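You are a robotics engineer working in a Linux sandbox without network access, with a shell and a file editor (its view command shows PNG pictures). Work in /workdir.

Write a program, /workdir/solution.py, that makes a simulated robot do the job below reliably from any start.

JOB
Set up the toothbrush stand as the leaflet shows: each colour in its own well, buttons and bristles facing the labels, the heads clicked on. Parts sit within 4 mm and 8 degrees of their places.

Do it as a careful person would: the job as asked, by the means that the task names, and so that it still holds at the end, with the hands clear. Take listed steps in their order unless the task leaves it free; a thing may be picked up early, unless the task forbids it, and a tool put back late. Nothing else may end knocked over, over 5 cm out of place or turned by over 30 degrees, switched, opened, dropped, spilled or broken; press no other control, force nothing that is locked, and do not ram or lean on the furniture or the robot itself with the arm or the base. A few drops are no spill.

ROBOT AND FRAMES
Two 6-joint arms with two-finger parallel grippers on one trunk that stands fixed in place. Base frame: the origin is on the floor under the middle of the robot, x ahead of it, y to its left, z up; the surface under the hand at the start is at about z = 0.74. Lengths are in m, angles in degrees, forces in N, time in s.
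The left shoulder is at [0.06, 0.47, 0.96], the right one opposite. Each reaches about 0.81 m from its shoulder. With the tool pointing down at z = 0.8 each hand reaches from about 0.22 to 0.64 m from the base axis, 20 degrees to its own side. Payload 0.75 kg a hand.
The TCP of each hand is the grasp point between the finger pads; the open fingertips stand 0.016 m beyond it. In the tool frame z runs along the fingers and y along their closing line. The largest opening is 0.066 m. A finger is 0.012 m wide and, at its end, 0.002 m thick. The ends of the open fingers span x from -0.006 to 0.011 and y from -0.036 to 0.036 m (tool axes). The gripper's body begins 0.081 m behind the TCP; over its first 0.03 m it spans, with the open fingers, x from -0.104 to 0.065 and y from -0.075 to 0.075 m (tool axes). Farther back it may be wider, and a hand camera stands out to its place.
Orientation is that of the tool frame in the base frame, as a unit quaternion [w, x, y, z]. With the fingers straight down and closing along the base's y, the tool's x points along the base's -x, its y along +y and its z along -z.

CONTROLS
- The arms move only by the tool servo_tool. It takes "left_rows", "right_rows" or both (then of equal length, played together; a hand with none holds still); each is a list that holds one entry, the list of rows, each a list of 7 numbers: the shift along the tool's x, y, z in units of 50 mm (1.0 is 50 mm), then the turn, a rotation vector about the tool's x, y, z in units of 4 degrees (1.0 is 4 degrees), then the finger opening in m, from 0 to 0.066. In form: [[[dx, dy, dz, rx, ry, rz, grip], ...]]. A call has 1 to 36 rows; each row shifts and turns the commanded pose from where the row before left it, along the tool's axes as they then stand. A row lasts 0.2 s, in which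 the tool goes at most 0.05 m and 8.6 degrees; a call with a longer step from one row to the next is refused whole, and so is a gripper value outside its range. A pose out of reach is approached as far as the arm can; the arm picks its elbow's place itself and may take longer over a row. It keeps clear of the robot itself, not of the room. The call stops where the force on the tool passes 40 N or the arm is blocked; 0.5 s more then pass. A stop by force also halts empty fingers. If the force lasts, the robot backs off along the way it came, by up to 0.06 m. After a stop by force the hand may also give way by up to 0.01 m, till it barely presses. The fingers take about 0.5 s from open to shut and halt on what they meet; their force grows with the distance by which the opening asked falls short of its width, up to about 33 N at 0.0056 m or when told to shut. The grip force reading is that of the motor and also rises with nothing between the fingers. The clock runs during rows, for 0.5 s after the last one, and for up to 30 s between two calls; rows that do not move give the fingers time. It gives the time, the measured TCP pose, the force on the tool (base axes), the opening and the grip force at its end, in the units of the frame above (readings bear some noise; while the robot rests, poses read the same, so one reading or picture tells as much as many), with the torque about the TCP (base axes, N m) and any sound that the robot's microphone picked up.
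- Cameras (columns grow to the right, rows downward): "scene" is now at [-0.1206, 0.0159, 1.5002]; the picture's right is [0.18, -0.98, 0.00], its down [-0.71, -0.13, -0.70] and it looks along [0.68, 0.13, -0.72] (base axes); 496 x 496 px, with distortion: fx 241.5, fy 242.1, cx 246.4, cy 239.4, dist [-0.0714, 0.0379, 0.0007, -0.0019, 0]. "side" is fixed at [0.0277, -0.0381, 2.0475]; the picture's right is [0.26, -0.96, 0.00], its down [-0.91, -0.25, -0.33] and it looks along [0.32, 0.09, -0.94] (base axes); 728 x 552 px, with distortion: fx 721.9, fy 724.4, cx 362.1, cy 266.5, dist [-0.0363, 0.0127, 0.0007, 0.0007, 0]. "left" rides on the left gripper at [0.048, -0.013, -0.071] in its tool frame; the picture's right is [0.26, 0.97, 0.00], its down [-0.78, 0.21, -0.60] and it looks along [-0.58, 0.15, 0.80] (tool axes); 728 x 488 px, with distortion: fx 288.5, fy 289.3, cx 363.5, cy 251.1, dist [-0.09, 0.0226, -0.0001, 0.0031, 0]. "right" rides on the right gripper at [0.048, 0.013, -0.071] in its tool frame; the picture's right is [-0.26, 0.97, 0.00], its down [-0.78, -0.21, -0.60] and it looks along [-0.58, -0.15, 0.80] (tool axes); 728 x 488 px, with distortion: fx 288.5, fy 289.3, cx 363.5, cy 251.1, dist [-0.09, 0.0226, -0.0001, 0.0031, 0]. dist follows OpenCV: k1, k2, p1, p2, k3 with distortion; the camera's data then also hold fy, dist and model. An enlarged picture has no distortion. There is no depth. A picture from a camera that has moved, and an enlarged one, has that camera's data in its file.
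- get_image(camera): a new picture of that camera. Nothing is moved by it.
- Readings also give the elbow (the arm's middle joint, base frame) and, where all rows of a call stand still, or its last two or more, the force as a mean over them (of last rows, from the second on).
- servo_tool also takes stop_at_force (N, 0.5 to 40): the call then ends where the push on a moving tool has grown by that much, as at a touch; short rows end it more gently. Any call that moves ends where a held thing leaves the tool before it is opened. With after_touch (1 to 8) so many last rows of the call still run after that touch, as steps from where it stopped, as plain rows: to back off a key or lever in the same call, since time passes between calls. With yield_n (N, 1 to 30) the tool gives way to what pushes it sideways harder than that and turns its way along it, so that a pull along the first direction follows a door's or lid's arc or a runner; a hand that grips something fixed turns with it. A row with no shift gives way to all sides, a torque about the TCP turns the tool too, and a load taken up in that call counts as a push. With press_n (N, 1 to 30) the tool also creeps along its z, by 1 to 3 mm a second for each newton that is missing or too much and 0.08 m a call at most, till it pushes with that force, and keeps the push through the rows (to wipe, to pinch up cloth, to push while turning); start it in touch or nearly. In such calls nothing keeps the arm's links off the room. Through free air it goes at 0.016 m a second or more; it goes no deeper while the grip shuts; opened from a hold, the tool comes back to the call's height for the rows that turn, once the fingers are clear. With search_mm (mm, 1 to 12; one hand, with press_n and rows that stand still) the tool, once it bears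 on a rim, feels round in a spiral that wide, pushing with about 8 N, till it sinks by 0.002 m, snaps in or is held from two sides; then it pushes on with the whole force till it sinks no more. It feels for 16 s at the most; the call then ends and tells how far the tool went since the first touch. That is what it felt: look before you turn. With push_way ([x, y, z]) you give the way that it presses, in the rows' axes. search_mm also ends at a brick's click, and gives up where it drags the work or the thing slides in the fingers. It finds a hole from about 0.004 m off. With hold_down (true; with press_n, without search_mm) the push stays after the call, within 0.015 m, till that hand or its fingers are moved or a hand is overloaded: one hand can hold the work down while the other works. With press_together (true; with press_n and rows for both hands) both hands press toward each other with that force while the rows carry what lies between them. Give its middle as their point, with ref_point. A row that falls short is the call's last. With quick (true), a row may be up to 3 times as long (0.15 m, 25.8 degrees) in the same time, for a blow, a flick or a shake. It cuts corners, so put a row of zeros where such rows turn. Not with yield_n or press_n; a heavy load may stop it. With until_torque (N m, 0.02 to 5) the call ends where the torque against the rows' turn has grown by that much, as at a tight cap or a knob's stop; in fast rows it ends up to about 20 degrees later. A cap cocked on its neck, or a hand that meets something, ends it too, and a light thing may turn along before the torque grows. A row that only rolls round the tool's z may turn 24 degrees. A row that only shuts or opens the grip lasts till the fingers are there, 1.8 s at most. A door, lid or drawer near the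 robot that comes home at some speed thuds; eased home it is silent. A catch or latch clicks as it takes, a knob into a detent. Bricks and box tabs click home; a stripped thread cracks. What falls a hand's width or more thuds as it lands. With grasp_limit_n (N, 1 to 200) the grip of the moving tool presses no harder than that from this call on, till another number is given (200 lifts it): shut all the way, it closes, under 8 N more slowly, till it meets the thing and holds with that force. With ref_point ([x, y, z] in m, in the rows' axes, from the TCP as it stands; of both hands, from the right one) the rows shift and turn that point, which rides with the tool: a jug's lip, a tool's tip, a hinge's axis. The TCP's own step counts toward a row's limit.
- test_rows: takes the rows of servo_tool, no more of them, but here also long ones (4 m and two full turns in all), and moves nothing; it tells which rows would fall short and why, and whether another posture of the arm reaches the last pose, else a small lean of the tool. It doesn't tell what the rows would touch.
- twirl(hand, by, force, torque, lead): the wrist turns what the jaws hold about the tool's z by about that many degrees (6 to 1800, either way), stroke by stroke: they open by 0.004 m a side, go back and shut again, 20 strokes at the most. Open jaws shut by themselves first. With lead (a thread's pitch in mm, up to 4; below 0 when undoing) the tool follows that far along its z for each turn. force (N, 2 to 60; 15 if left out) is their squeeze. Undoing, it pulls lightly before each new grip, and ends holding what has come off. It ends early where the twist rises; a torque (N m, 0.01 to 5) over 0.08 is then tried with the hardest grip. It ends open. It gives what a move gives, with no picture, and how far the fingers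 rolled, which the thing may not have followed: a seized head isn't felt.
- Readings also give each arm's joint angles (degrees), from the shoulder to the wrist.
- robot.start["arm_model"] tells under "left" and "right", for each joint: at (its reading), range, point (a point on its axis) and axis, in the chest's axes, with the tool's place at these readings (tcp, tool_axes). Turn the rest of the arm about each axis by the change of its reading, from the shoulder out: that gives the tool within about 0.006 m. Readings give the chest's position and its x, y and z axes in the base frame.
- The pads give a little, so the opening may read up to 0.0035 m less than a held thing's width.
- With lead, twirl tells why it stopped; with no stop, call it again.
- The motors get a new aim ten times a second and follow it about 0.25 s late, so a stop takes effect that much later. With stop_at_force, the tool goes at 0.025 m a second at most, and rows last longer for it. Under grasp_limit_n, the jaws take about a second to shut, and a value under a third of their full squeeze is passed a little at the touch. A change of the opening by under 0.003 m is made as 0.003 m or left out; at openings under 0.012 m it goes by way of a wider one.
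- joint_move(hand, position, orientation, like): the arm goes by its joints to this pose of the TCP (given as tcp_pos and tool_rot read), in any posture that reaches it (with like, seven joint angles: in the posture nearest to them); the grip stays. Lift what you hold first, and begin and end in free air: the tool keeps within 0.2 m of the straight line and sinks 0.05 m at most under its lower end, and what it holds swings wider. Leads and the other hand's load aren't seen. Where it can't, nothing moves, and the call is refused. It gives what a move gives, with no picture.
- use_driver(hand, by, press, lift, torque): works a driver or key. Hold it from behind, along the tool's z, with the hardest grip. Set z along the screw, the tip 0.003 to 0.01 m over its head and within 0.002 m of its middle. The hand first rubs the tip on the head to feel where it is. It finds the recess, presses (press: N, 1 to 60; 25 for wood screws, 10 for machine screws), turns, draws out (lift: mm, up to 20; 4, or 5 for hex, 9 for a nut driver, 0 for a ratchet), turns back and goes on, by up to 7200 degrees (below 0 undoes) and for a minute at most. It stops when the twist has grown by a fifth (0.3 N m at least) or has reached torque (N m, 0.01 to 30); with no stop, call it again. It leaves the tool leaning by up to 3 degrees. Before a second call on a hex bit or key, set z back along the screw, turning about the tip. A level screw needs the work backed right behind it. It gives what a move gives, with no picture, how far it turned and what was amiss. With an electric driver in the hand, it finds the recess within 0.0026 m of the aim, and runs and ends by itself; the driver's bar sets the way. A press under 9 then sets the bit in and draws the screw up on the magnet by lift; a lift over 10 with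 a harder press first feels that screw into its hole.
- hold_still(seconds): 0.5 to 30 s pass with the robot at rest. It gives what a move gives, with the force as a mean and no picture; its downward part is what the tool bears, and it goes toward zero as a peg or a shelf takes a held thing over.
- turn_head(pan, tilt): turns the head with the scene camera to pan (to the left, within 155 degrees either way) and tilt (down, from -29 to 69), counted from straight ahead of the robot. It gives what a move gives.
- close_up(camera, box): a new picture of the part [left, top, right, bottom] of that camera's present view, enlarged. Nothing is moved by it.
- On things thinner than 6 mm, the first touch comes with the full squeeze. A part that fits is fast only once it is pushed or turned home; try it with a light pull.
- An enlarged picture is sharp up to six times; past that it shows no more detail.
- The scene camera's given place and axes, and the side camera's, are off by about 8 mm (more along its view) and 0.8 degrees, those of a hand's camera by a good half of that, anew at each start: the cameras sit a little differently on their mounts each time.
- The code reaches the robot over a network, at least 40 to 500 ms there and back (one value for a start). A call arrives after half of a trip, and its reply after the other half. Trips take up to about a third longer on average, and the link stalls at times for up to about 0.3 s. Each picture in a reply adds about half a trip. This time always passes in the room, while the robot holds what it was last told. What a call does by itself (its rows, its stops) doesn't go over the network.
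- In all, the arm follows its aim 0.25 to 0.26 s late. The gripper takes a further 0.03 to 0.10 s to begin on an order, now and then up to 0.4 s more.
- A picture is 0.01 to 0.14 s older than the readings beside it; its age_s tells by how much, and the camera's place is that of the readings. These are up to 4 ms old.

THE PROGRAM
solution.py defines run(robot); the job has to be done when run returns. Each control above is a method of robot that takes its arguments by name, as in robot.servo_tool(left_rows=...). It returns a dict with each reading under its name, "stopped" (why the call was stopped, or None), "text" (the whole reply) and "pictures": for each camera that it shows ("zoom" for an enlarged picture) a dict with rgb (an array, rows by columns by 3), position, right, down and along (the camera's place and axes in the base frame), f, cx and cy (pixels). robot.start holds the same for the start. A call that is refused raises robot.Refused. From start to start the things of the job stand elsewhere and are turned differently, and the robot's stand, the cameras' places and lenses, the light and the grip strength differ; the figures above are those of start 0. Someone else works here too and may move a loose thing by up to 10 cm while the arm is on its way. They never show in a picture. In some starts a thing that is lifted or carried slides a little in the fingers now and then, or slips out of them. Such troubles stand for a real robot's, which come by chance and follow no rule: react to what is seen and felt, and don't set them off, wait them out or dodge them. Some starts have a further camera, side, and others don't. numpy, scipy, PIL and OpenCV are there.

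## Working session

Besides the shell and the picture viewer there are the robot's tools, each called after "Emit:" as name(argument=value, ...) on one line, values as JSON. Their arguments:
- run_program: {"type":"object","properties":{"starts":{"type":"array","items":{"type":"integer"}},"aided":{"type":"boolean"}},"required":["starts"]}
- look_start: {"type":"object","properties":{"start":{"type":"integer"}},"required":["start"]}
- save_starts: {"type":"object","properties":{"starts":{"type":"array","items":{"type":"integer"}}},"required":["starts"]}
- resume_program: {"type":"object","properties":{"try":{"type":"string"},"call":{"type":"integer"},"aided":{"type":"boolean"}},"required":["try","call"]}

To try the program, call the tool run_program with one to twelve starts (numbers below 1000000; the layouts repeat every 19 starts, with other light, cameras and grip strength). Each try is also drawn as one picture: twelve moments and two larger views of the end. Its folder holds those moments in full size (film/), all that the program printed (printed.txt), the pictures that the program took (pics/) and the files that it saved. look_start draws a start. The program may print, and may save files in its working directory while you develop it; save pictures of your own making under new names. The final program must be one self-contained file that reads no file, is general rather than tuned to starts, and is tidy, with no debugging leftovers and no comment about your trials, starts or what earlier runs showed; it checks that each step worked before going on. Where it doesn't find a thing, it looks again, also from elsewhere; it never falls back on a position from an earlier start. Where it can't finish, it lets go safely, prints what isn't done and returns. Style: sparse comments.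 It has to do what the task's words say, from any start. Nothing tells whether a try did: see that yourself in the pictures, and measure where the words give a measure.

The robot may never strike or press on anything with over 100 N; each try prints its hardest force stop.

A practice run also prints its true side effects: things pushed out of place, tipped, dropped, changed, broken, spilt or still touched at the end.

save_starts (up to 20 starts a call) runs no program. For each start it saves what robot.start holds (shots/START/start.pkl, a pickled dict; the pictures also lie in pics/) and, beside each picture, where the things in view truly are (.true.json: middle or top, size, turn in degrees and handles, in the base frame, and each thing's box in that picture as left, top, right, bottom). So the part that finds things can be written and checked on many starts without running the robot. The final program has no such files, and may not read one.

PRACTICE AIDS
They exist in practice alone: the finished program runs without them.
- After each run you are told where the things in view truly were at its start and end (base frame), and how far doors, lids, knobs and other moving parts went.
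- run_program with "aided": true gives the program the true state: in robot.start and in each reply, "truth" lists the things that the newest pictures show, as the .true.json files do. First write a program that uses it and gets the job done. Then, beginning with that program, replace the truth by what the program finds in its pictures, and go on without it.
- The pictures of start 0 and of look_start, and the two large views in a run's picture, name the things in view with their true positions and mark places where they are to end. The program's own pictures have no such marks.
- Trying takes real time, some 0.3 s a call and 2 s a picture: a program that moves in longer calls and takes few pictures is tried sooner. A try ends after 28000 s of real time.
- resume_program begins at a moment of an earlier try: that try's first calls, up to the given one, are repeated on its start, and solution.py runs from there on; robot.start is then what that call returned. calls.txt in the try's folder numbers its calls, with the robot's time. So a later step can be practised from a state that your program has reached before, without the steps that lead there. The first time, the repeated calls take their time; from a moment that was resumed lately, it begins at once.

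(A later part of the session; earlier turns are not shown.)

Emit:
run_program(starts=[81,82,83,84,85,86,87,88,89,90,91,92])

```text
start 81: the program ran to its end; ended at 1865 s after 1115 calls; force stops 0; side effects: none; picture: runs/030_start81/film.png
truly, at the start (base frame, m): toothbrush stand middle [0.467, 0.193, 0.753], turned 161.0 degrees; pink brush handle middle [0.516, 0.387, 0.831], turned -71.0 degrees; pink ring middle [0.409, 0.362, 0.744], turned -16.0 degrees; brush hood middle [0.457, -0.155, 0.785], turned 21.0 degrees; blue brush handle middle [0.487, 0.465, 0.831], turned -79.0 degrees; blue ring middle [0.282, 0.288, 0.744], turned 108.0 degrees; brush hood middle [0.656, 0.093, 0.785], turned -13.0 degrees; green brush handle middle [0.516, 0.303, 0.831], turned -81.0 degrees; green ring middle [0.569, 0.433, 0.744], turned -56.0 degrees; brush hood middle [0.574, -0.158, 0.785], turned -44.0 degrees; sand timer middle [0.512, 0.077, 0.781], turned 93.0 degrees; brush head middle [0.583, 0.032, 0.786], turned -95.0 degrees; brush head middle [0.579, -0.013, 0.786], turned -95.0 degrees; brush head middle [0.576, -0.057, 0.786], turned -95.0 degrees; peg block middle [0.58, -0.013, 0.75], turned -95.0 degrees
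truly, at the end (base frame, m): toothbrush stand middle [0.467, 0.193, 0.753], turned 161.0 degrees; pink brush handle middle [0.539, 0.164, 0.837], turned 161.0 degrees; pink ring middle [0.539, 0.165, 0.9], turned 100.0 degrees; brush hood middle [0.491, 0.182, 0.941], turned 60.0 degrees; blue brush handle middle [0.49, 0.181, 0.837], turned 162.0 degrees; blue ring middle [0.49, 0.181, 0.9], turned -120.0 degrees; brush hood middle [0.539, 0.165, 0.941], turned -7.0 degrees; green brush handle middle [0.441, 0.197, 0.837], turned 163.0 degrees; green ring middle [0.441, 0.197, 0.9], turned -92.0 degrees; brush hood middle [0.44, 0.196, 0.941], turned -9.0 degrees; sand timer middle [0.392, 0.214, 0.791], turned -30.0 degrees; brush head middle [0.54, 0.165, 0.941], turned 162.0 degrees; brush head middle [0.49, 0.182, 0.941], turned 160.0 degrees; brush head middle [0.441, 0.198, 0.941], turned 162.0 degrees
Done.

start 82: the program ran to its end; ended at 1609 s after 865 calls; force stops 0; side effects: none; picture: runs/030_start82/film.png
truly, at the start (base frame, m): toothbrush stand middle [0.518, 0.148, 0.753], turned 4.0 degrees; pink brush handle middle [0.546, 0.314, 0.831], turned -55.0 degrees; pink ring middle [0.346, 0.308, 0.744], turned -142.0 degrees; brush hood middle [0.218, 0.031, 0.785], turned 8.0 degrees; blue brush handle middle [0.449, 0.429, 0.831], turned -127.0 degrees; blue ring middle [0.547, 0.249, 0.744], turned -74.0 degrees; brush hood middle [0.544, -0.163, 0.785], turned 62.0 degrees; green brush handle middle [0.439, 0.266, 0.831], turned -106.0 degrees; green ring middle [0.486, 0.284, 0.744], turned 86.0 degrees; brush hood middle [0.277, 0.016, 0.785], turned 112.0 degrees; sand timer middle [0.359, 0.164,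 0.781], turned 117.0 degrees; brush head middle [0.412, 0.026, 0.786], turned -65.0 degrees; brush head middle [0.431, -0.015, 0.786], turned -65.0 degrees; brush head middle [0.45, -0.056, 0.786], turned -65.0 degrees; peg block middle [0.432, -0.015, 0.75], turned -65.0 degrees; toothbrush stand leaflet middle [0.751, 0.216, 0.873], turned -91.0 degrees
truly, at the end (base frame, m): toothbrush stand middle [0.518, 0.148, 0.753], turned 4.0 degrees; pink brush handle middle [0.44, 0.147, 0.837], turned 4.0 degrees; pink ring middle [0.44, 0.147, 0.9], turned -16.0 degrees; brush hood middle [0.491, 0.149, 0.941], turned -158.0 degrees; blue brush handle middle [0.492, 0.15, 0.837], turned 5.0 degrees; blue ring middle [0.491, 0.149, 0.9], turned -73.0 degrees; brush hood middle [0.44, 0.147, 0.941], turned -3.0 degrees; green brush handle middle [0.543, 0.153, 0.837], turned 4.0 degrees; green ring middle [0.544, 0.153, 0.9], turned 75.0 degrees; brush hood middle [0.543, 0.154, 0.941], turned -78.0 degrees; sand timer middle [0.595, 0.157, 0.791], turned -89.0 degrees; brush head middle [0.492, 0.149, 0.942], turned 5.0 degrees; brush head middle [0.543, 0.152, 0.941], turned 4.0 degrees; brush head middle [0.44, 0.146, 0.941], turned 4.0 degrees
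Not done: head on the blue handle

start 83: the program ran to its end; ended at 1562 s after 960 calls; force stops 0; side effects: none; picture: runs/030_start83/film.png
truly, at the start (base frame, m): toothbrush stand middle [0.583, 0.146, 0.753], turned -83.0 degrees; pink brush handle middle [0.402, 0.271, 0.831], turned -44.0 degrees; pink ring middle [0.421, 0.355, 0.744], turned -169.0 degrees; brush hood middle [0.277, -0.145, 0.785], turned 135.0 degrees; blue brush handle middle [0.531, 0.387, 0.831], turned -82.0 degrees; blue ring middle [0.512, 0.324, 0.744], turned 116.0 degrees; brush hood middle [0.474, 0.08, 0.785], turned -162.0 degrees; green brush handle middle [0.484, 0.259, 0.831], turned -86.0 degrees; green ring middle [0.486, 0.134, 0.744], turned 62.0 degrees; brush hood middle [0.493, -0.013, 0.785], turned 107.0 degrees; sand timer middle [0.4, 0.138, 0.781], turned 91.0 degrees; brush head middle [0.46, -0.11, 0.786], turned -92.0 degrees; brush head middle [0.459, -0.155, 0.786], turned -92.0 degrees; brush head middle [0.457, -0.2, 0.786], turned -92.0 degrees; peg block middle [0.46, -0.155, 0.75], turned -92.0 degrees
truly, at the end (base frame, m): toothbrush stand middle [0.583, 0.146, 0.753], turned -83.0 degrees; pink brush handle middle [0.577, 0.224, 0.837], turned -80.0 degrees; pink ring middle [0.578, 0.223, 0.9], turned -53.0 degrees; brush hood middle [0.591, 0.121, 0.941], turned -174.0 degrees; blue brush handle middle [0.584, 0.172, 0.837], turned -82.0 degrees; blue ring middle [0.583, 0.172, 0.9], turned -148.0 degrees; brush hood middle [0.578, 0.223, 0.941], turned -153.0 degrees; green brush handle middle [0.59, 0.12, 0.837], turned -81.0 degrees; green ring middle [0.59, 0.121, 0.9], turned 72.0 degrees; brush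 hood middle [0.583, 0.171, 0.941], turned 92.0 degrees; sand timer middle [0.596, 0.069, 0.791], turned -22.0 degrees; brush head middle [0.589, 0.12, 0.941], turned -83.0 degrees; brush head middle [0.576, 0.224, 0.941], turned -84.0 degrees; brush head middle [0.583, 0.172, 0.941], turned -82.0 degrees
Done.

start 84: the program ran to its end; ended at 1406 s after 845 calls; force stops 0; side effects: none; picture: runs/030_start84/film.png
truly, at the start (base frame, m): toothbrush stand middle [0.533, 0.031, 0.753], turned 156.0 degrees; pink brush handle middle [0.591, 0.262, 0.831], turned -70.0 degrees; pink ring middle [0.378, 0.117, 0.744], turned -20.0 degrees; brush hood middle [0.534, 0.161, 0.785], turned 66.0 degrees; blue brush handle middle [0.662, 0.325, 0.831], turned -141.0 degrees; blue ring middle [0.345, 0.191, 0.744], turned -141.0 degrees; brush hood middle [0.282, -0.014, 0.785], turned -22.0 degrees; green brush handle middle [0.404, 0.234, 0.831], turned -52.0 degrees; green ring middle [0.552, 0.336, 0.744], turned 145.0 degrees; brush hood middle [0.337, -0.103, 0.785], turned -3.0 degrees; sand timer middle [0.281, -0.185, 0.781], turned -172.0 degrees; brush head middle [0.484, -0.114, 0.786], turned -88.0 degrees; brush head middle [0.486, -0.159, 0.786], turned -88.0 degrees; brush head middle [0.488, -0.204, 0.786], turned -88.0 degrees; peg block middle [0.487, -0.159, 0.75], turned -88.0 degrees
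truly, at the end (base frame, m): toothbrush stand middle [0.533, 0.031, 0.753], turned 156.0 degrees; pink brush handle middle [0.602, -0.005, 0.837], turned 154.0 degrees; pink ring middle [0.603, -0.006, 0.9], turned 12.0 degrees; brush hood middle [0.508, 0.038, 0.941], turned 5.0 degrees; blue brush handle middle [0.555, 0.016, 0.837], turned 153.0 degrees; blue ring middle [0.555, 0.016, 0.9], turned 2.0 degrees; brush hood middle [0.555, 0.016, 0.941], turned 100.0 degrees; green brush handle middle [0.508, 0.038, 0.837], turned 154.0 degrees; green ring middle [0.508, 0.037, 0.9], turned -13.0 degrees; brush hood middle [0.604, -0.006, 0.941], turned -109.0 degrees; sand timer middle [0.461, 0.06, 0.791], turned 57.0 degrees; brush head middle [0.508, 0.039, 0.941], turned 156.0 degrees; brush head middle [0.556, 0.017, 0.941], turned 156.0 degrees; brush head middle [0.603, -0.005, 0.941], turned 157.0 degrees
Not done: head on the green handle

start 85: the program ran to its end; ended at 1800 s after 1031 calls; force stops 0; side effects: none; picture: runs/030_start85/film.png
truly, at the start (base frame, m): toothbrush stand middle [0.54, 0.18, 0.753], turned 109.0 degrees; pink brush handle middle [0.457, 0.388, 0.831], turned -100.0 degrees; pink ring middle [0.46, 0.642, 0.744], turned -72.0 degrees; brush hood middle [0.397, 0.127, 0.785], turned 105.0 degrees; blue brush handle middle [0.643, 0.513, 0.831], turned -113.0 degrees; blue ring middle [0.348, 0.367, 0.744], turned 178.0 degrees; brush hood middle [0.655, 0.102, 0.785], turned 62.0 degrees; green brush handle middle [0.54, 0.352, 0.831], turned -62.0 degrees; green ring middle [0.589, 0.437, 0.744], turned -49.0 degrees; brush hood middle [0.397, 0.049, 0.785], turned 180.0 degrees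; sand timer middle [0.391, 0.261, 0.781], turned 50.0 degrees; brush head middle [0.388, -0.023, 0.786], turned -66.0 degrees; brush head middle [0.406, -0.064, 0.786], turned -66.0 degrees; brush head middle [0.425, -0.105, 0.786], turned -66.0 degrees; peg block middle [0.407, -0.064, 0.75], turned -66.0 degrees
truly, at the end (base frame, m): toothbrush stand middle [0.54, 0.18, 0.753], turned 109.0 degrees; pink brush handle middle [0.562, 0.105, 0.837], turned 109.0 degrees; pink ring middle [0.562, 0.106, 0.9], turned -6.0 degrees; brush hood middle [0.527, 0.204, 0.941], turned -3.0 degrees; blue brush handle middle [0.545, 0.155, 0.837], turned 109.0 degrees; blue ring middle [0.545, 0.154, 0.9], turned -62.0 degrees; brush hood middle [0.562, 0.106, 0.941], turned 28.0 degrees; green brush handle middle [0.528, 0.204, 0.837], turned 109.0 degrees; green ring middle [0.527, 0.204, 0.9], turned -85.0 degrees; brush hood middle [0.546, 0.154, 0.941], turned -173.0 degrees; sand timer middle [0.511, 0.252, 0.791], turned -166.0 degrees; brush head middle [0.529, 0.204, 0.941], turned 110.0 degrees; brush head middle [0.546, 0.155, 0.941], turned 110.0 degrees; brush head middle [0.563, 0.106, 0.941], turned 110.0 degrees
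Done.

start 86: the program ran to its end; ended at 1336 s after 867 calls; force stops 0; side effects: none; picture: runs/030_start86/film.png
truly, at the start (base frame, m): toothbrush stand middle [0.344, 0.227, 0.753], turned -62.0 degrees; pink brush handle middle [0.4, 0.383, 0.831], turned -59.0 degrees; pink ring middle [0.5, 0.556, 0.744], turned 86.0 degrees; brush hood middle [0.362, -0.146, 0.785], turned 178.0 degrees; blue brush handle middle [0.467, 0.482, 0.831], turned -102.0 degrees; blue ring middle [0.416, 0.072, 0.744], turned -66.0 degrees; brush hood middle [0.57, 0.055, 0.785], turned -51.0 degrees; green brush handle middle [0.547, 0.363, 0.831], turned -61.0 degrees; green ring middle [0.506, 0.293, 0.744], turned 3.0 degrees; brush hood middle [0.519, -0.078, 0.785], turned -126.0 degrees; sand timer middle [0.629, -0.147, 0.781], turned -62.0 degrees; brush head middle [0.446, 0.008, 0.786], turned -109.0 degrees; brush head middle [0.432, -0.034, 0.786], turned -109.0 degrees; brush head middle [0.418, -0.077, 0.786], turned -109.0 degrees; peg block middle [0.433, -0.035, 0.75], turned -109.0 degrees
truly, at the end (base frame, m): toothbrush stand middle [0.344, 0.227, 0.753], turned -62.0 degrees; pink brush handle middle [0.311, 0.298, 0.837], turned -61.0 degrees; pink ring middle [0.311, 0.298, 0.9], turned 173.0 degrees; brush hood middle [0.335, 0.253, 0.941], turned -162.0 degrees; blue brush handle middle [0.336, 0.252, 0.837], turned -60.0 degrees; blue ring middle [0.335, 0.253, 0.9], turned -58.0 degrees; brush hood middle [0.361, 0.207, 0.941], turned -55.0 degrees; green brush handle middle [0.36, 0.206, 0.837], turned -61.0 degrees; green ring middle [0.36, 0.207, 0.9], turned -12.0 degrees; brush hood middle [0.311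, 0.298, 0.941], turned -127.0 degrees; sand timer middle [0.384, 0.16, 0.791], turned -10.0 degrees; brush head middle [0.335, 0.252, 0.941], turned -63.0 degrees; brush head middle [0.31, 0.298, 0.941], turned -62.0 degrees; brush head middle [0.359, 0.206, 0.941], turned -62.0 degrees
Done.

start 87: the program ran to its end; ended at 1724 s after 973 calls; force stops 0; side effects: none; picture: runs/030_start87/film.png
truly, at the start (base frame, m): toothbrush stand middle [0.385, 0.136, 0.753], turned -103.0 degrees; pink brush handle middle [0.469, 0.434, 0.831], turned -111.0 degrees; pink ring middle [0.525, 0.176, 0.744], turned 28.0 degrees; brush hood middle [0.317, -0.143, 0.785], turned 107.0 degrees; blue brush handle middle [0.482, 0.515, 0.831], turned -123.0 degrees; blue ring middle [0.481, 0.06, 0.744], turned 2.0 degrees; brush hood middle [0.598, 0.136, 0.785], turned 29.0 degrees; green brush handle middle [0.507, 0.272, 0.831], turned -79.0 degrees; green ring middle [0.535, 0.386, 0.744], turned -111.0 degrees; brush hood middle [0.601, -0.042, 0.785], turned 89.0 degrees; sand timer middle [0.488, 0.118, 0.781], turned -110.0 degrees; brush head middle [0.471, -0.036, 0.786], turned -108.0 degrees; brush head middle [0.457, -0.079, 0.786], turned -108.0 degrees; brush head middle [0.443, -0.122, 0.786], turned -108.0 degrees; peg block middle [0.458, -0.08, 0.75], turned -108.0 degrees
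truly, at the end (base frame, m): toothbrush stand middle [0.385, 0.136, 0.753], turned -103.0 degrees; pink brush handle middle [0.406, 0.211, 0.837], turned -104.0 degrees; pink ring middle [0.406, 0.211, 0.9], turned 19.0 degrees; brush hood middle [0.406, 0.211, 0.941], turned 135.0 degrees; blue brush handle middle [0.395, 0.16, 0.837], turned -107.0 degrees; blue ring middle [0.395, 0.16, 0.9], turned 159.0 degrees; brush hood middle [0.395, 0.16, 0.941], turned 122.0 degrees; green brush handle middle [0.383, 0.109, 0.837], turned -102.0 degrees; green ring middle [0.383, 0.11, 0.9], turned -1.0 degrees; brush hood middle [0.383, 0.111, 0.941], turned 96.0 degrees; sand timer middle [0.372, 0.058, 0.791], turned -122.0 degrees; brush head middle [0.382, 0.11, 0.941], turned -104.0 degrees; brush head middle [0.405, 0.211, 0.941], turned -103.0 degrees; brush head middle [0.394, 0.16, 0.941], turned -103.0 degrees
Setback: the green handle does not go in
Setback: no way for the left arm
Done.

start 88: the program ran to its end; ended at 1829 s after 893 calls; force stops 0; side effects: none; picture: runs/030_start88/film.png
truly, at the start (base frame, m): toothbrush stand middle [0.43, 0.112, 0.753], turned 165.0 degrees; pink brush handle middle [0.407, 0.302, 0.831], turned -58.0 degrees; pink ring middle [0.22, 0.261, 0.744], turned 77.0 degrees; brush hood middle [0.518, -0.109, 0.785], turned -18.0 degrees; blue brush handle middle [0.545, 0.329, 0.831], turned -110.0 degrees; blue ring middle [0.293, -0.016, 0.744], turned -122.0 degrees; brush hood middle [0.374, -0.129, 0.785], turned 0.0 degrees; green brush handle middle [0.407, 0.228, 0.831], turned -81.0 degrees; green ring middle [0.257, 0.208, 0.744], turned 13.0 degrees; brush hood middle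 [0.52, -0.246, 0.785], turned -93.0 degrees; sand timer middle [0.243, -0.025, 0.781], turned -68.0 degrees; brush head middle [0.443, -0.037, 0.786], turned -99.0 degrees; brush head middle [0.436, -0.082, 0.786], turned -99.0 degrees; brush head middle [0.429, -0.126, 0.786], turned -99.0 degrees; peg block middle [0.437, -0.082, 0.75], turned -99.0 degrees; toothbrush stand leaflet middle [0.693, 0.067, 0.873], turned -87.0 degrees
truly, at the end (base frame, m): toothbrush stand middle [0.43, 0.112, 0.753], turned 165.0 degrees; pink brush handle middle [0.504, 0.088, 0.837], turned 165.0 degrees; pink ring middle [0.504, 0.088, 0.9], turned -148.0 degrees; brush hood middle [0.403, 0.115, 0.941], turned 69.0 degrees; blue brush handle middle [0.454, 0.102, 0.837], turned 163.0 degrees; blue ring middle [0.454, 0.102, 0.9], turned -91.0 degrees; brush hood middle [0.503, 0.089, 0.941], turned 62.0 degrees; green brush handle middle [0.403, 0.115, 0.837], turned 166.0 degrees; green ring middle [0.404, 0.115, 0.9], turned 133.0 degrees; brush hood middle [0.454, 0.102, 0.941], turned -147.0 degrees; sand timer middle [0.353, 0.129, 0.791], turned -170.0 degrees; brush head middle [0.505, 0.089, 0.941], turned 166.0 degrees; brush head middle [0.454, 0.103, 0.941], turned 165.0 degrees; brush head middle [0.404, 0.116, 0.941], turned 165.0 degrees
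Done.

start 89: the program ran to its end; ended at 1484 s after 874 calls; force stops 0; side effects: none; picture: runs/030_start89/film.png
truly, at the start (base frame, m): toothbrush stand middle [0.532, 0.112, 0.753], turned -70.0 degrees; pink brush handle middle [0.567, 0.366, 0.831], turned -50.0 degrees; pink ring middle [0.429, 0.281, 0.744], turned -106.0 degrees; brush hood middle [0.453, -0.229, 0.785], turned -3.0 degrees; blue brush handle middle [0.568, 0.482, 0.831], turned -75.0 degrees; blue ring middle [0.362, 0.304, 0.744], turned 4.0 degrees; brush hood middle [0.267, 0.238, 0.785], turned 35.0 degrees; green brush handle middle [0.424, 0.331, 0.831], turned -113.0 degrees; green ring middle [0.353, 0.48, 0.744], turned 77.0 degrees; brush hood middle [0.424, -0.05, 0.785], turned -128.0 degrees; sand timer middle [0.351, 0.084, 0.781], turned 138.0 degrees; brush head middle [0.311, -0.021, 0.786], turned -116.0 degrees; brush head middle [0.291, -0.062, 0.786], turned -116.0 degrees; brush head middle [0.271, -0.102, 0.786], turned -116.0 degrees; peg block middle [0.292, -0.062, 0.75], turned -116.0 degrees; toothbrush stand leaflet middle [0.731, 0.082, 0.873], turned -88.0 degrees
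truly, at the end (base frame, m): toothbrush stand middle [0.532, 0.112, 0.753], turned -70.0 degrees; pink brush handle middle [0.509, 0.187, 0.837], turned -69.0 degrees; pink ring middle [0.509, 0.187, 0.9], turned 31.0 degrees; brush hood middle [0.51, 0.187, 0.941], turned -96.0 degrees; blue brush handle middle [0.527, 0.138, 0.837], turned -69.0 degrees; blue ring middle [0.528, 0.138, 0.9], turned 131.0 degrees; brush hood middle [0.528, 0.138, 0.941], turned 161.0 degrees; green brush handle middle [0.545, 0.089, 0.837], turned -70.0 degrees; green ring middle [0.544, 0.089, 0.9], turned 164.0 degrees; brush hood middle [0.544, 0.089, 0.941], turned -121.0 degrees; sand timer middle [0.562, 0.04, 0.791], turned -70.0 degrees; brush head middle [0.544, 0.089, 0.941], turned -68.0 degrees; brush head middle [0.526, 0.138, 0.941], turned -71.0 degrees; brush head middle [0.508, 0.187, 0.941], turned -69.0 degrees
Done.

start 90: the program ran to its end; ended at 1664 s after 917 calls; force stops 0; side effects: none; picture: runs/030_start90/film.png
truly, at the start (base frame, m): toothbrush stand middle [0.413, 0.121, 0.753], turned 169.0 degrees; pink brush handle middle [0.409, 0.317, 0.831], turned -106.0 degrees; pink ring middle [0.593, 0.47, 0.744], turned -153.0 degrees; brush hood middle [0.548, 0.288, 0.785], turned -91.0 degrees; blue brush handle middle [0.357, 0.386, 0.831], turned -89.0 degrees; blue ring middle [0.481, -0.042, 0.744], turned -145.0 degrees; brush hood middle [0.469, 0.23, 0.785], turned -134.0 degrees; green brush handle middle [0.473, 0.294, 0.831], turned -108.0 degrees; green ring middle [0.44, 0.467, 0.744], turned -54.0 degrees; brush hood middle [0.455, 0.013, 0.785], turned 67.0 degrees; sand timer middle [0.555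, -0.144, 0.781], turned 121.0 degrees; brush head middle [0.34, -0.075, 0.786], turned -52.0 degrees; brush head middle [0.367, -0.11, 0.786], turned -52.0 degrees; brush head middle [0.395, -0.146, 0.786], turned -52.0 degrees; peg block middle [0.368, -0.109, 0.75], turned -52.0 degrees; toothbrush stand leaflet middle [0.745, 0.113, 0.873], turned -96.0 degrees
truly, at the end (base frame, m): toothbrush stand middle [0.413, 0.121, 0.753], turned 169.0 degrees; pink brush handle middle [0.489, 0.102, 0.837], turned 169.0 degrees; pink ring middle [0.489, 0.102, 0.9], turned 174.0 degrees; brush hood middle [0.489, 0.102, 0.941], turned 149.0 degrees; blue brush handle middle [0.438, 0.112, 0.837], turned 169.0 degrees; blue ring middle [0.437, 0.111, 0.9], turned 172.0 degrees; brush hood middle [0.438, 0.112, 0.941], turned 0.0 degrees; green brush handle middle [0.387, 0.122, 0.837], turned 164.0 degrees; green ring middle [0.387, 0.122, 0.9], turned 143.0 degrees; brush hood middle [0.387, 0.122, 0.941], turned 9.0 degrees; sand timer middle [0.336, 0.132, 0.791], turned 149.0 degrees; brush head middle [0.489, 0.103, 0.941], turned 168.0 degrees; brush head middle [0.438, 0.113, 0.941], turned 169.0 degrees; brush head middle [0.387, 0.123, 0.941], turned 170.0 degrees
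Done.

start 91: the program ran to its end; ended at 1635 s after 947 calls; force stops 0; side effects: none; picture: runs/030_start91/film.png
truly, at the start (base frame, m): toothbrush stand middle [0.413, 0.211, 0.753], turned -74.0 degrees; pink brush handle middle [0.642, 0.279, 0.831], turned -65.0 degrees; pink ring middle [0.53, 0.269, 0.744], turned 177.0 degrees; brush hood middle [0.473, 0.048, 0.785], turned 7.0 degrees; blue brush handle middle [0.666, 0.338, 0.831], turned -108.0 degrees; blue ring middle [0.42, 0.06, 0.744], turned -59.0 degrees; brush hood middle [0.488, -0.139, 0.785], turned 40.0 degrees; green brush handle middle [0.574, 0.115, 0.831], turned -69.0 degrees; green ring middle [0.302, 0.295, 0.744], turned 39.0 degrees; brush hood middle [0.441, -0.215, 0.785], turned 145.0 degrees; sand timer middle [0.574, -0.166, 0.781], turned -145.0 degrees; brush head middle [0.292, -0.042, 0.786], turned -50.0 degrees; brush head middle [0.321, -0.076, 0.786], turned -50.0 degrees; brush head middle [0.349, -0.111, 0.786], turned -50.0 degrees; peg block middle [0.321, -0.076, 0.75], turned -50.0 degrees; toothbrush stand leaflet middle [0.743, -0.004, 0.873], turned -98.0 degrees
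truly, at the end (base frame, m): toothbrush stand middle [0.413, 0.211, 0.753], turned -74.0 degrees; pink brush handle middle [0.395, 0.287, 0.837], turned -74.0 degrees; pink ring middle [0.395, 0.287, 0.9], turned 173.0 degrees; brush hood middle [0.425, 0.186, 0.941], turned -1.0 degrees; blue brush handle middle [0.41, 0.237, 0.837], turned -76.0 degrees; blue ring middle [0.41, 0.237, 0.9], turned 90.0 degrees; brush hood middle [0.395, 0.287, 0.941], turned -18.0 degrees; green brush handle middle [0.424, 0.187, 0.837], turned -74.0 degrees; green ring middle [0.424, 0.187, 0.9], turned 156.0 degrees; brush hood middle [0.41, 0.236, 0.941], turned 10.0 degrees; sand timer middle [0.438, 0.137, 0.791], turned 166.0 degrees; brush head middle [0.423, 0.187, 0.941], turned -73.0 degrees; brush head middle [0.409, 0.237, 0.942], turned -74.0 degrees; brush head middle [0.395, 0.287, 0.941], turned -73.0 degrees
Done.

start 92: the program ran to its end; ended at 1798 s after 1089 calls; force stops 0; side effects: none; picture: runs/030_start92/film.png
truly, at the start (base frame, m): toothbrush stand middle [0.489, -0.099, 0.753], turned 122.0 degrees; pink brush handle middle [0.553, 0.226, 0.831], turned -105.0 degrees; pink ring middle [0.421, 0.373, 0.744], turned 133.0 degrees; brush hood middle [0.465, 0.14, 0.785], turned -87.0 degrees; blue brush handle middle [0.511, 0.341, 0.831], turned -133.0 degrees; blue ring middle [0.363, 0.336, 0.744], turned 97.0 degrees; brush hood middle [0.527, 0.13, 0.785], turned 87.0 degrees; green brush handle middle [0.382, 0.19, 0.831], turned -48.0 degrees; green ring middle [0.347, 0.49, 0.744], turned 172.0 degrees; brush hood middle [0.33, -0.18, 0.785], turned 18.0 degrees; sand timer middle [0.451, 0.199, 0.781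], turned -47.0 degrees; brush head middle [0.262, -0.016, 0.786], turned -82.0 degrees; brush head middle [0.269, -0.06, 0.786], turned -82.0 degrees; brush head middle [0.275, -0.105, 0.786], turned -82.0 degrees; peg block middle [0.27, -0.06, 0.75], turned -82.0 degrees; toothbrush stand leaflet middle [0.707, 0.084, 0.873], turned -91.0 degrees
truly, at the end (base frame, m): toothbrush stand middle [0.489, -0.099, 0.753], turned 122.0 degrees; pink brush handle middle [0.527, -0.167, 0.837], turned 118.0 degrees; pink ring middle [0.527, -0.167, 0.9], turned 51.0 degrees; brush hood middle [0.526, -0.167, 0.941], turned -52.0 degrees; blue brush handle middle [0.499, -0.123, 0.837], turned 122.0 degrees; blue ring middle [0.499, -0.123, 0.9], turned -149.0 degrees; brush hood middle [0.471, -0.079, 0.941], turned 142.0 degrees; green brush handle middle [0.471, -0.079, 0.837], turned 118.0 degrees; green ring middle [0.471, -0.079, 0.9], turned 4.0 degrees; brush hood middle [0.499, -0.124, 0.941], turned -129.0 degrees; sand timer middle [0.444, -0.035, 0.791], turned 32.0 degrees; brush head middle [0.528, -0.166, 0.941], turned 122.0 degrees; brush head middle [0.5, -0.122, 0.941], turned 122.0 degrees; brush head middle [0.472, -0.079, 0.941], turned 122.0 degrees
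Done.
```

```bash
cd /workdir && ls && cmp solution.py finals/v1.py && echo same && wc -l solution.py src/*.py && ls -d tries/* 2>/dev/null | tail -5
```

```text
__pycache__
build.sh
c1.py
c2.py
c3.py
cal.pkl
cr.py
crop.py
d1.py
d2.py
d3.py
d4.py
dev.py
drop.py
dry.py
ed.py
exp
fg.py
finals
fing.pkl
fitsio.py
g1.py
gates.py
hc
hc1.py
hc2.py
hc3.py
hc4.py
hc5.py
hc6.py
hc7.py
hc_data.pkl
hd.py
hf.py
k1.py
k2.py
k3.py
k4.py
k5.py
k6.py
lb.py
ly.py
m1.py
m2.py
m2b.py
m3.py
m4.py
m5.py
m6.py
mont.py
off.py
p8a.py
p8b.py
p8c.py
p9a.py
p9b.py
p9c.py
p9d.py
p9e.py
pics
plot.py
rect.py
runs
seq.py
shots
sl.py
slides.py
solution.py
src
src_ctx4
src_ctx5
src_ctx6
src_ctx7
src_ctx8
st.py
start0
summ.py
sv.py
sv2.py
sv3.py
t1.py
t10.py
t11.py
t2.py
t3.py
t4.py
t5.py
t6.py
t7.py
t8.py
t9.py
tm.py
tune.py
same
  2095 solution.py
   191 src/a_geometry.py
   211 src/b_shapes.py
   170 src/c_belief.py
   172 src/d_vision.py
   214 src/e_arm.py
   234 src/f_cell.py
   165 src/g_plan.py
   329 src/h_search.py
   214 src/i_hands.py
   195 src/j_job.py
  4190 total
```

```bash
cd /workdir && ls runs | tail -5; ls runs/030* | head -40; cat src/j_job.py
```

```text
030_start88
030_start89
030_start90
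030_start91
030_start92
runs/030_start81:
calls.txt
film
film.png
pics
printed.txt
solution.py

runs/030_start82:
calls.txt
film
film.png
pics
printed.txt
solution.py

runs/030_start83:
calls.txt
film
film.png
pics
printed.txt
solution.py

runs/030_start84:
calls.txt
film
film.png
pics
printed.txt
solution.py

runs/030_start85:
calls.txt
film
film.png
pics
printed.txt
solution.py



# ---------------------------------------------------------------- the job

PATIENCE, MOST_STEPS = 25, 50


class Job(Hands):
    def __init__(self, robot):
        super().__init__(robot)
        self.stages, self.errand, self.cleared = [], None, set()

    def rise(self):
        for arm in self.arms:
            up = shift(z=max(1.12 - arm.tool.pose[2, 3], 0)) @ arm.tool.pose
            arm.line(shift(*place(arm.mount - up) * [0.15, 0.15, 0]) @ up, 0.03)

    def survey(self):
        """Finds the things, calibrates the arms and lays out the seats in the leaflet's order."""
        self.withdraw()
        if not self.leaflet.found:
            self.find(self.leaflet, [self.photo(self.camera, around([(0.19, -0.4), (0.9, 0.6)], 0, 0.19))])
        self.need([self.stand])
        for arm in self.arms:
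            if not arm.calibrated:
                self.calibrate(arm)
        self.seek(self.things)
        wells = max(itertools.permutations(range(3)), key=lambda order: self.labels[order, range(3)].sum())
        self.stages = [
            [Seat([self.timer], self.stand, (WELLS[3], WELL_Y, TIMER_FLOOR), STAND_TOP - TIMER_FLOOR)],
            [Seat([handle], self.stand, (WELLS[well], WELL_Y, WELL_FLOOR), STAND_TOP - WELL_FLOOR)
             for handle, well in zip(self.handles, wells)],
            [Seat([ring], handle, (0, 0, SHOULDER), SHAFT_TIP - SHOULDER, COLLAR - SHOULDER)
             for ring, handle in zip(self.rings, self.handles)],
            [Seat(self.heads, handle, (0, 0, HEAD_SEAT), SHAFT_TIP - HEAD_SEAT) for handle in self.handles],
            [Seat(self.hoods, handle, (0, 0, SHOULDER), HEAD_SEAT + HEIGHT["head"] + 1 - SHOULDER, HEIGHT["ring"])
             for handle in self.handles],
        ]

    def seats(self):
        return [seat for stage in self.stages for seat in stage]

    def seat_of(self, part):
        return next(seat for seat in self.seats() if part in seat.parts)

    def lose(self, thing):
        super().lose(thing)
        for seat in self.seats():
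            if seat.part is thing:
                seat.part, seat.good = None, False

    def need(self, things):
        """Makes sure that one of these things is known."""
        if not any(thing.found for thing in things):
            for thing in things:
                thing.fallen = True
                self.wonder(thing)
            self.seek(things)
        if not any(thing.found for thing in things):
            raise Missing(f"no {things[0].name} was found")
        return [thing for thing in things if thing.found]

    def judge(self, seat, part):
        """Counts the seat as filled if the part sits right in it, or if nothing more can be done about it."""
        offset = inv(seat.T) @ part.T
        askew = abs(wrap(yaw(part.pose) - yaw(self.stand.pose))) if part.kind in FACING else 0
        seat.good = norm(offset[:2, 3]) < 3.5 * MM and abs(offset[2, 3]) < 2.5 * MM and lean(offset) < 5 and askew < 5
        part.slack = SEATED if seat.good else IN_SEAT
        part.tries += not seat.good
        seat.part = part if seat.good or part.tries > 2 or (part.kind == "head" and self.clicked) else None

    def make_way(self):
        """A move that brings a part out from behind the stand before the handles wall it in, if one is needed."""
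        full = [solid for seat in self.stages[1]
                for solid in seat.solids() + self.hoods[0].solids(seat.pose @ shift(z=SHOULDER * MM))]
        for part in self.rings + self.hoods:
            if part.found and part not in self.cleared:
                now, later = (source_of(self, part, self.solids([part, *self.handles]) + more).cheapest()
                              for more in ([], full))
                if later > max(now + 5, 12):
                    return part, self.seat_of(part), True, full
                self.cleared.add(part)
        return None

    def unblock(self, part):
        """A move that takes away the nearest neighbour of a part that cannot be gripped."""
        if not self.verify(part):
            raise Lost(part)
        others = [other for other in self.parts if other is not part and other in self.loose_things()]
        zone = [prism(125, 125, 125, 0, 10, shift(*place(part.pose)[:2] / MM, TABLE / MM))]
        for other in sorted(others, key=lambda other: norm(place(other.pose - part.pose)))[:2]:
            errand = other, self.seat_of(other), True, zone
            if norm(place(other.pose - part.pose)) < 0.15 and np.isfinite(plan_move(self, *errand).cost):
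                return errand
        raise Setback(f"the {part.name} cannot be gripped")

    def next_move(self):
        """Plans the next move in the leaflet's order."""
        if len(self.free_arms()) < 2:
            part, seat, aside, more = self.errand
            return plan_move(self, part, seat, aside or not seat.host.found, more)
        seats = next([seat for seat in stage if not seat.part] for stage in self.stages
                     if not all(seat.part for seat in stage))
        self.errand = self.make_way() if seats == self.stages[1] else None
        if self.errand:
            self.cleared.add(self.errand[0])
            return plan_move(self, *self.errand)
        begun = [(seat, [part]) for seat in seats for part in seat.parts if part.found and part.parent is seat.host]
        seat, parts = begun[0] if begun else (next_seat(self, seats), None)
        parts = parts or self.need([part for part in seat.parts if part.parent in (self.table, self.block)])
        for part in parts:
            if not part.faced:
                self.face(part)
                self.withdraw()
        move = min((plan_move(self, part, seat) for part in parts), key=lambda option: option.cost)
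        self.errand = (move.part, seat, False, ()) if np.isfinite(move.cost) else self.unblock(move.part)
        return move if np.isfinite(move.cost) else plan_move(self, *self.errand)

    def advance(self):
        self.patrol(self.loose_things())
        self.seek([thing for thing in self.things if thing.strayed and self.doubt[thing].max() > 1])
        self.need([self.stand])
        move = self.next_move()
        arm, part, seat = move.arm, move.part, move.seat
        if not np.isfinite(move.cost):
            raise Setback(f"there is no way to move the {part.name}")
        hold = Grips(part).poses[move.grip]
        try:
            if arm.part is None:
                tool = part.pose @ hold
                self.take(move)
            tool = seat.goal(move.bearing) @ hold
            self.put(move)
        except Lost as lost:
            if lost.thing is not part or not self.fell_in(part, seat):
                raise
        except Setback:
            self.shunned.append((arm, tool))
            raise
        if seat.host is not self.table:
            self.judge(seat, part)
        if part.kind == "ring" and seat.part and seat.host.yaw_doubt() > 2.5:
            self.inspect(seat.host)
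            self.judge(self.seat_of(seat.host), seat.host)

    def complete(self):
        return bool(self.stages) and all(seat.part for seat in self.seats())

    def work(self):
        self.rise()
        setbacks = 0
        for _ in range(MOST_STEPS):
            try:
                self.advance() if self.stages else self.survey()
                if self.complete():
                    self.patrol([self.stand, self.timer, *self.handles])
            except (Setback, self.robot.Refused) as trouble:
                print("Setback:", trouble)
                setbacks += PATIENCE / 3 if isinstance(trouble, Missing) else 1
                if isinstance(trouble, Lost):
                    self.lose(trouble.thing)
            if self.complete() or setbacks >= PATIENCE:
                break

    def set_down(self, arm):
        """Puts the held part on a free spot of the table, or failing that on what is beneath it."""
        move = plan_move(self, arm.part, self.seat_of(arm.part), True)
        with suppress(Setback, self.robot.Refused):
            if np.isfinite(move.cost):
                self.put(move)
        with suppress(Setback):
            if arm.part is not None:
                drop = max(arm.part.corners()[:, 2].min() - TABLE, 0)
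                arm.line(shift(z=-drop) @ arm.tool.pose, stop_at_force=8)
                self.let_go(arm, arm.part)

    def finish(self):
        """Leaves both hands empty and clear, and tells what is not done."""
        for arm in self.arms:
            if arm.part is not None:
                self.set_down(arm)
        try:
            self.withdraw()
        except Setback:
            self.rise()
        left = [f"{seat.parts[0].name} on the {seat.host.name}" for seat in self.seats() if not seat.good]
        print("Not done: " + ", ".join(left) if left else "Done." if self.stages else "Not done: anything.")


def run(robot):
    job = Job(robot)
    try:
        job.work()
    finally:
        job.finish()
```

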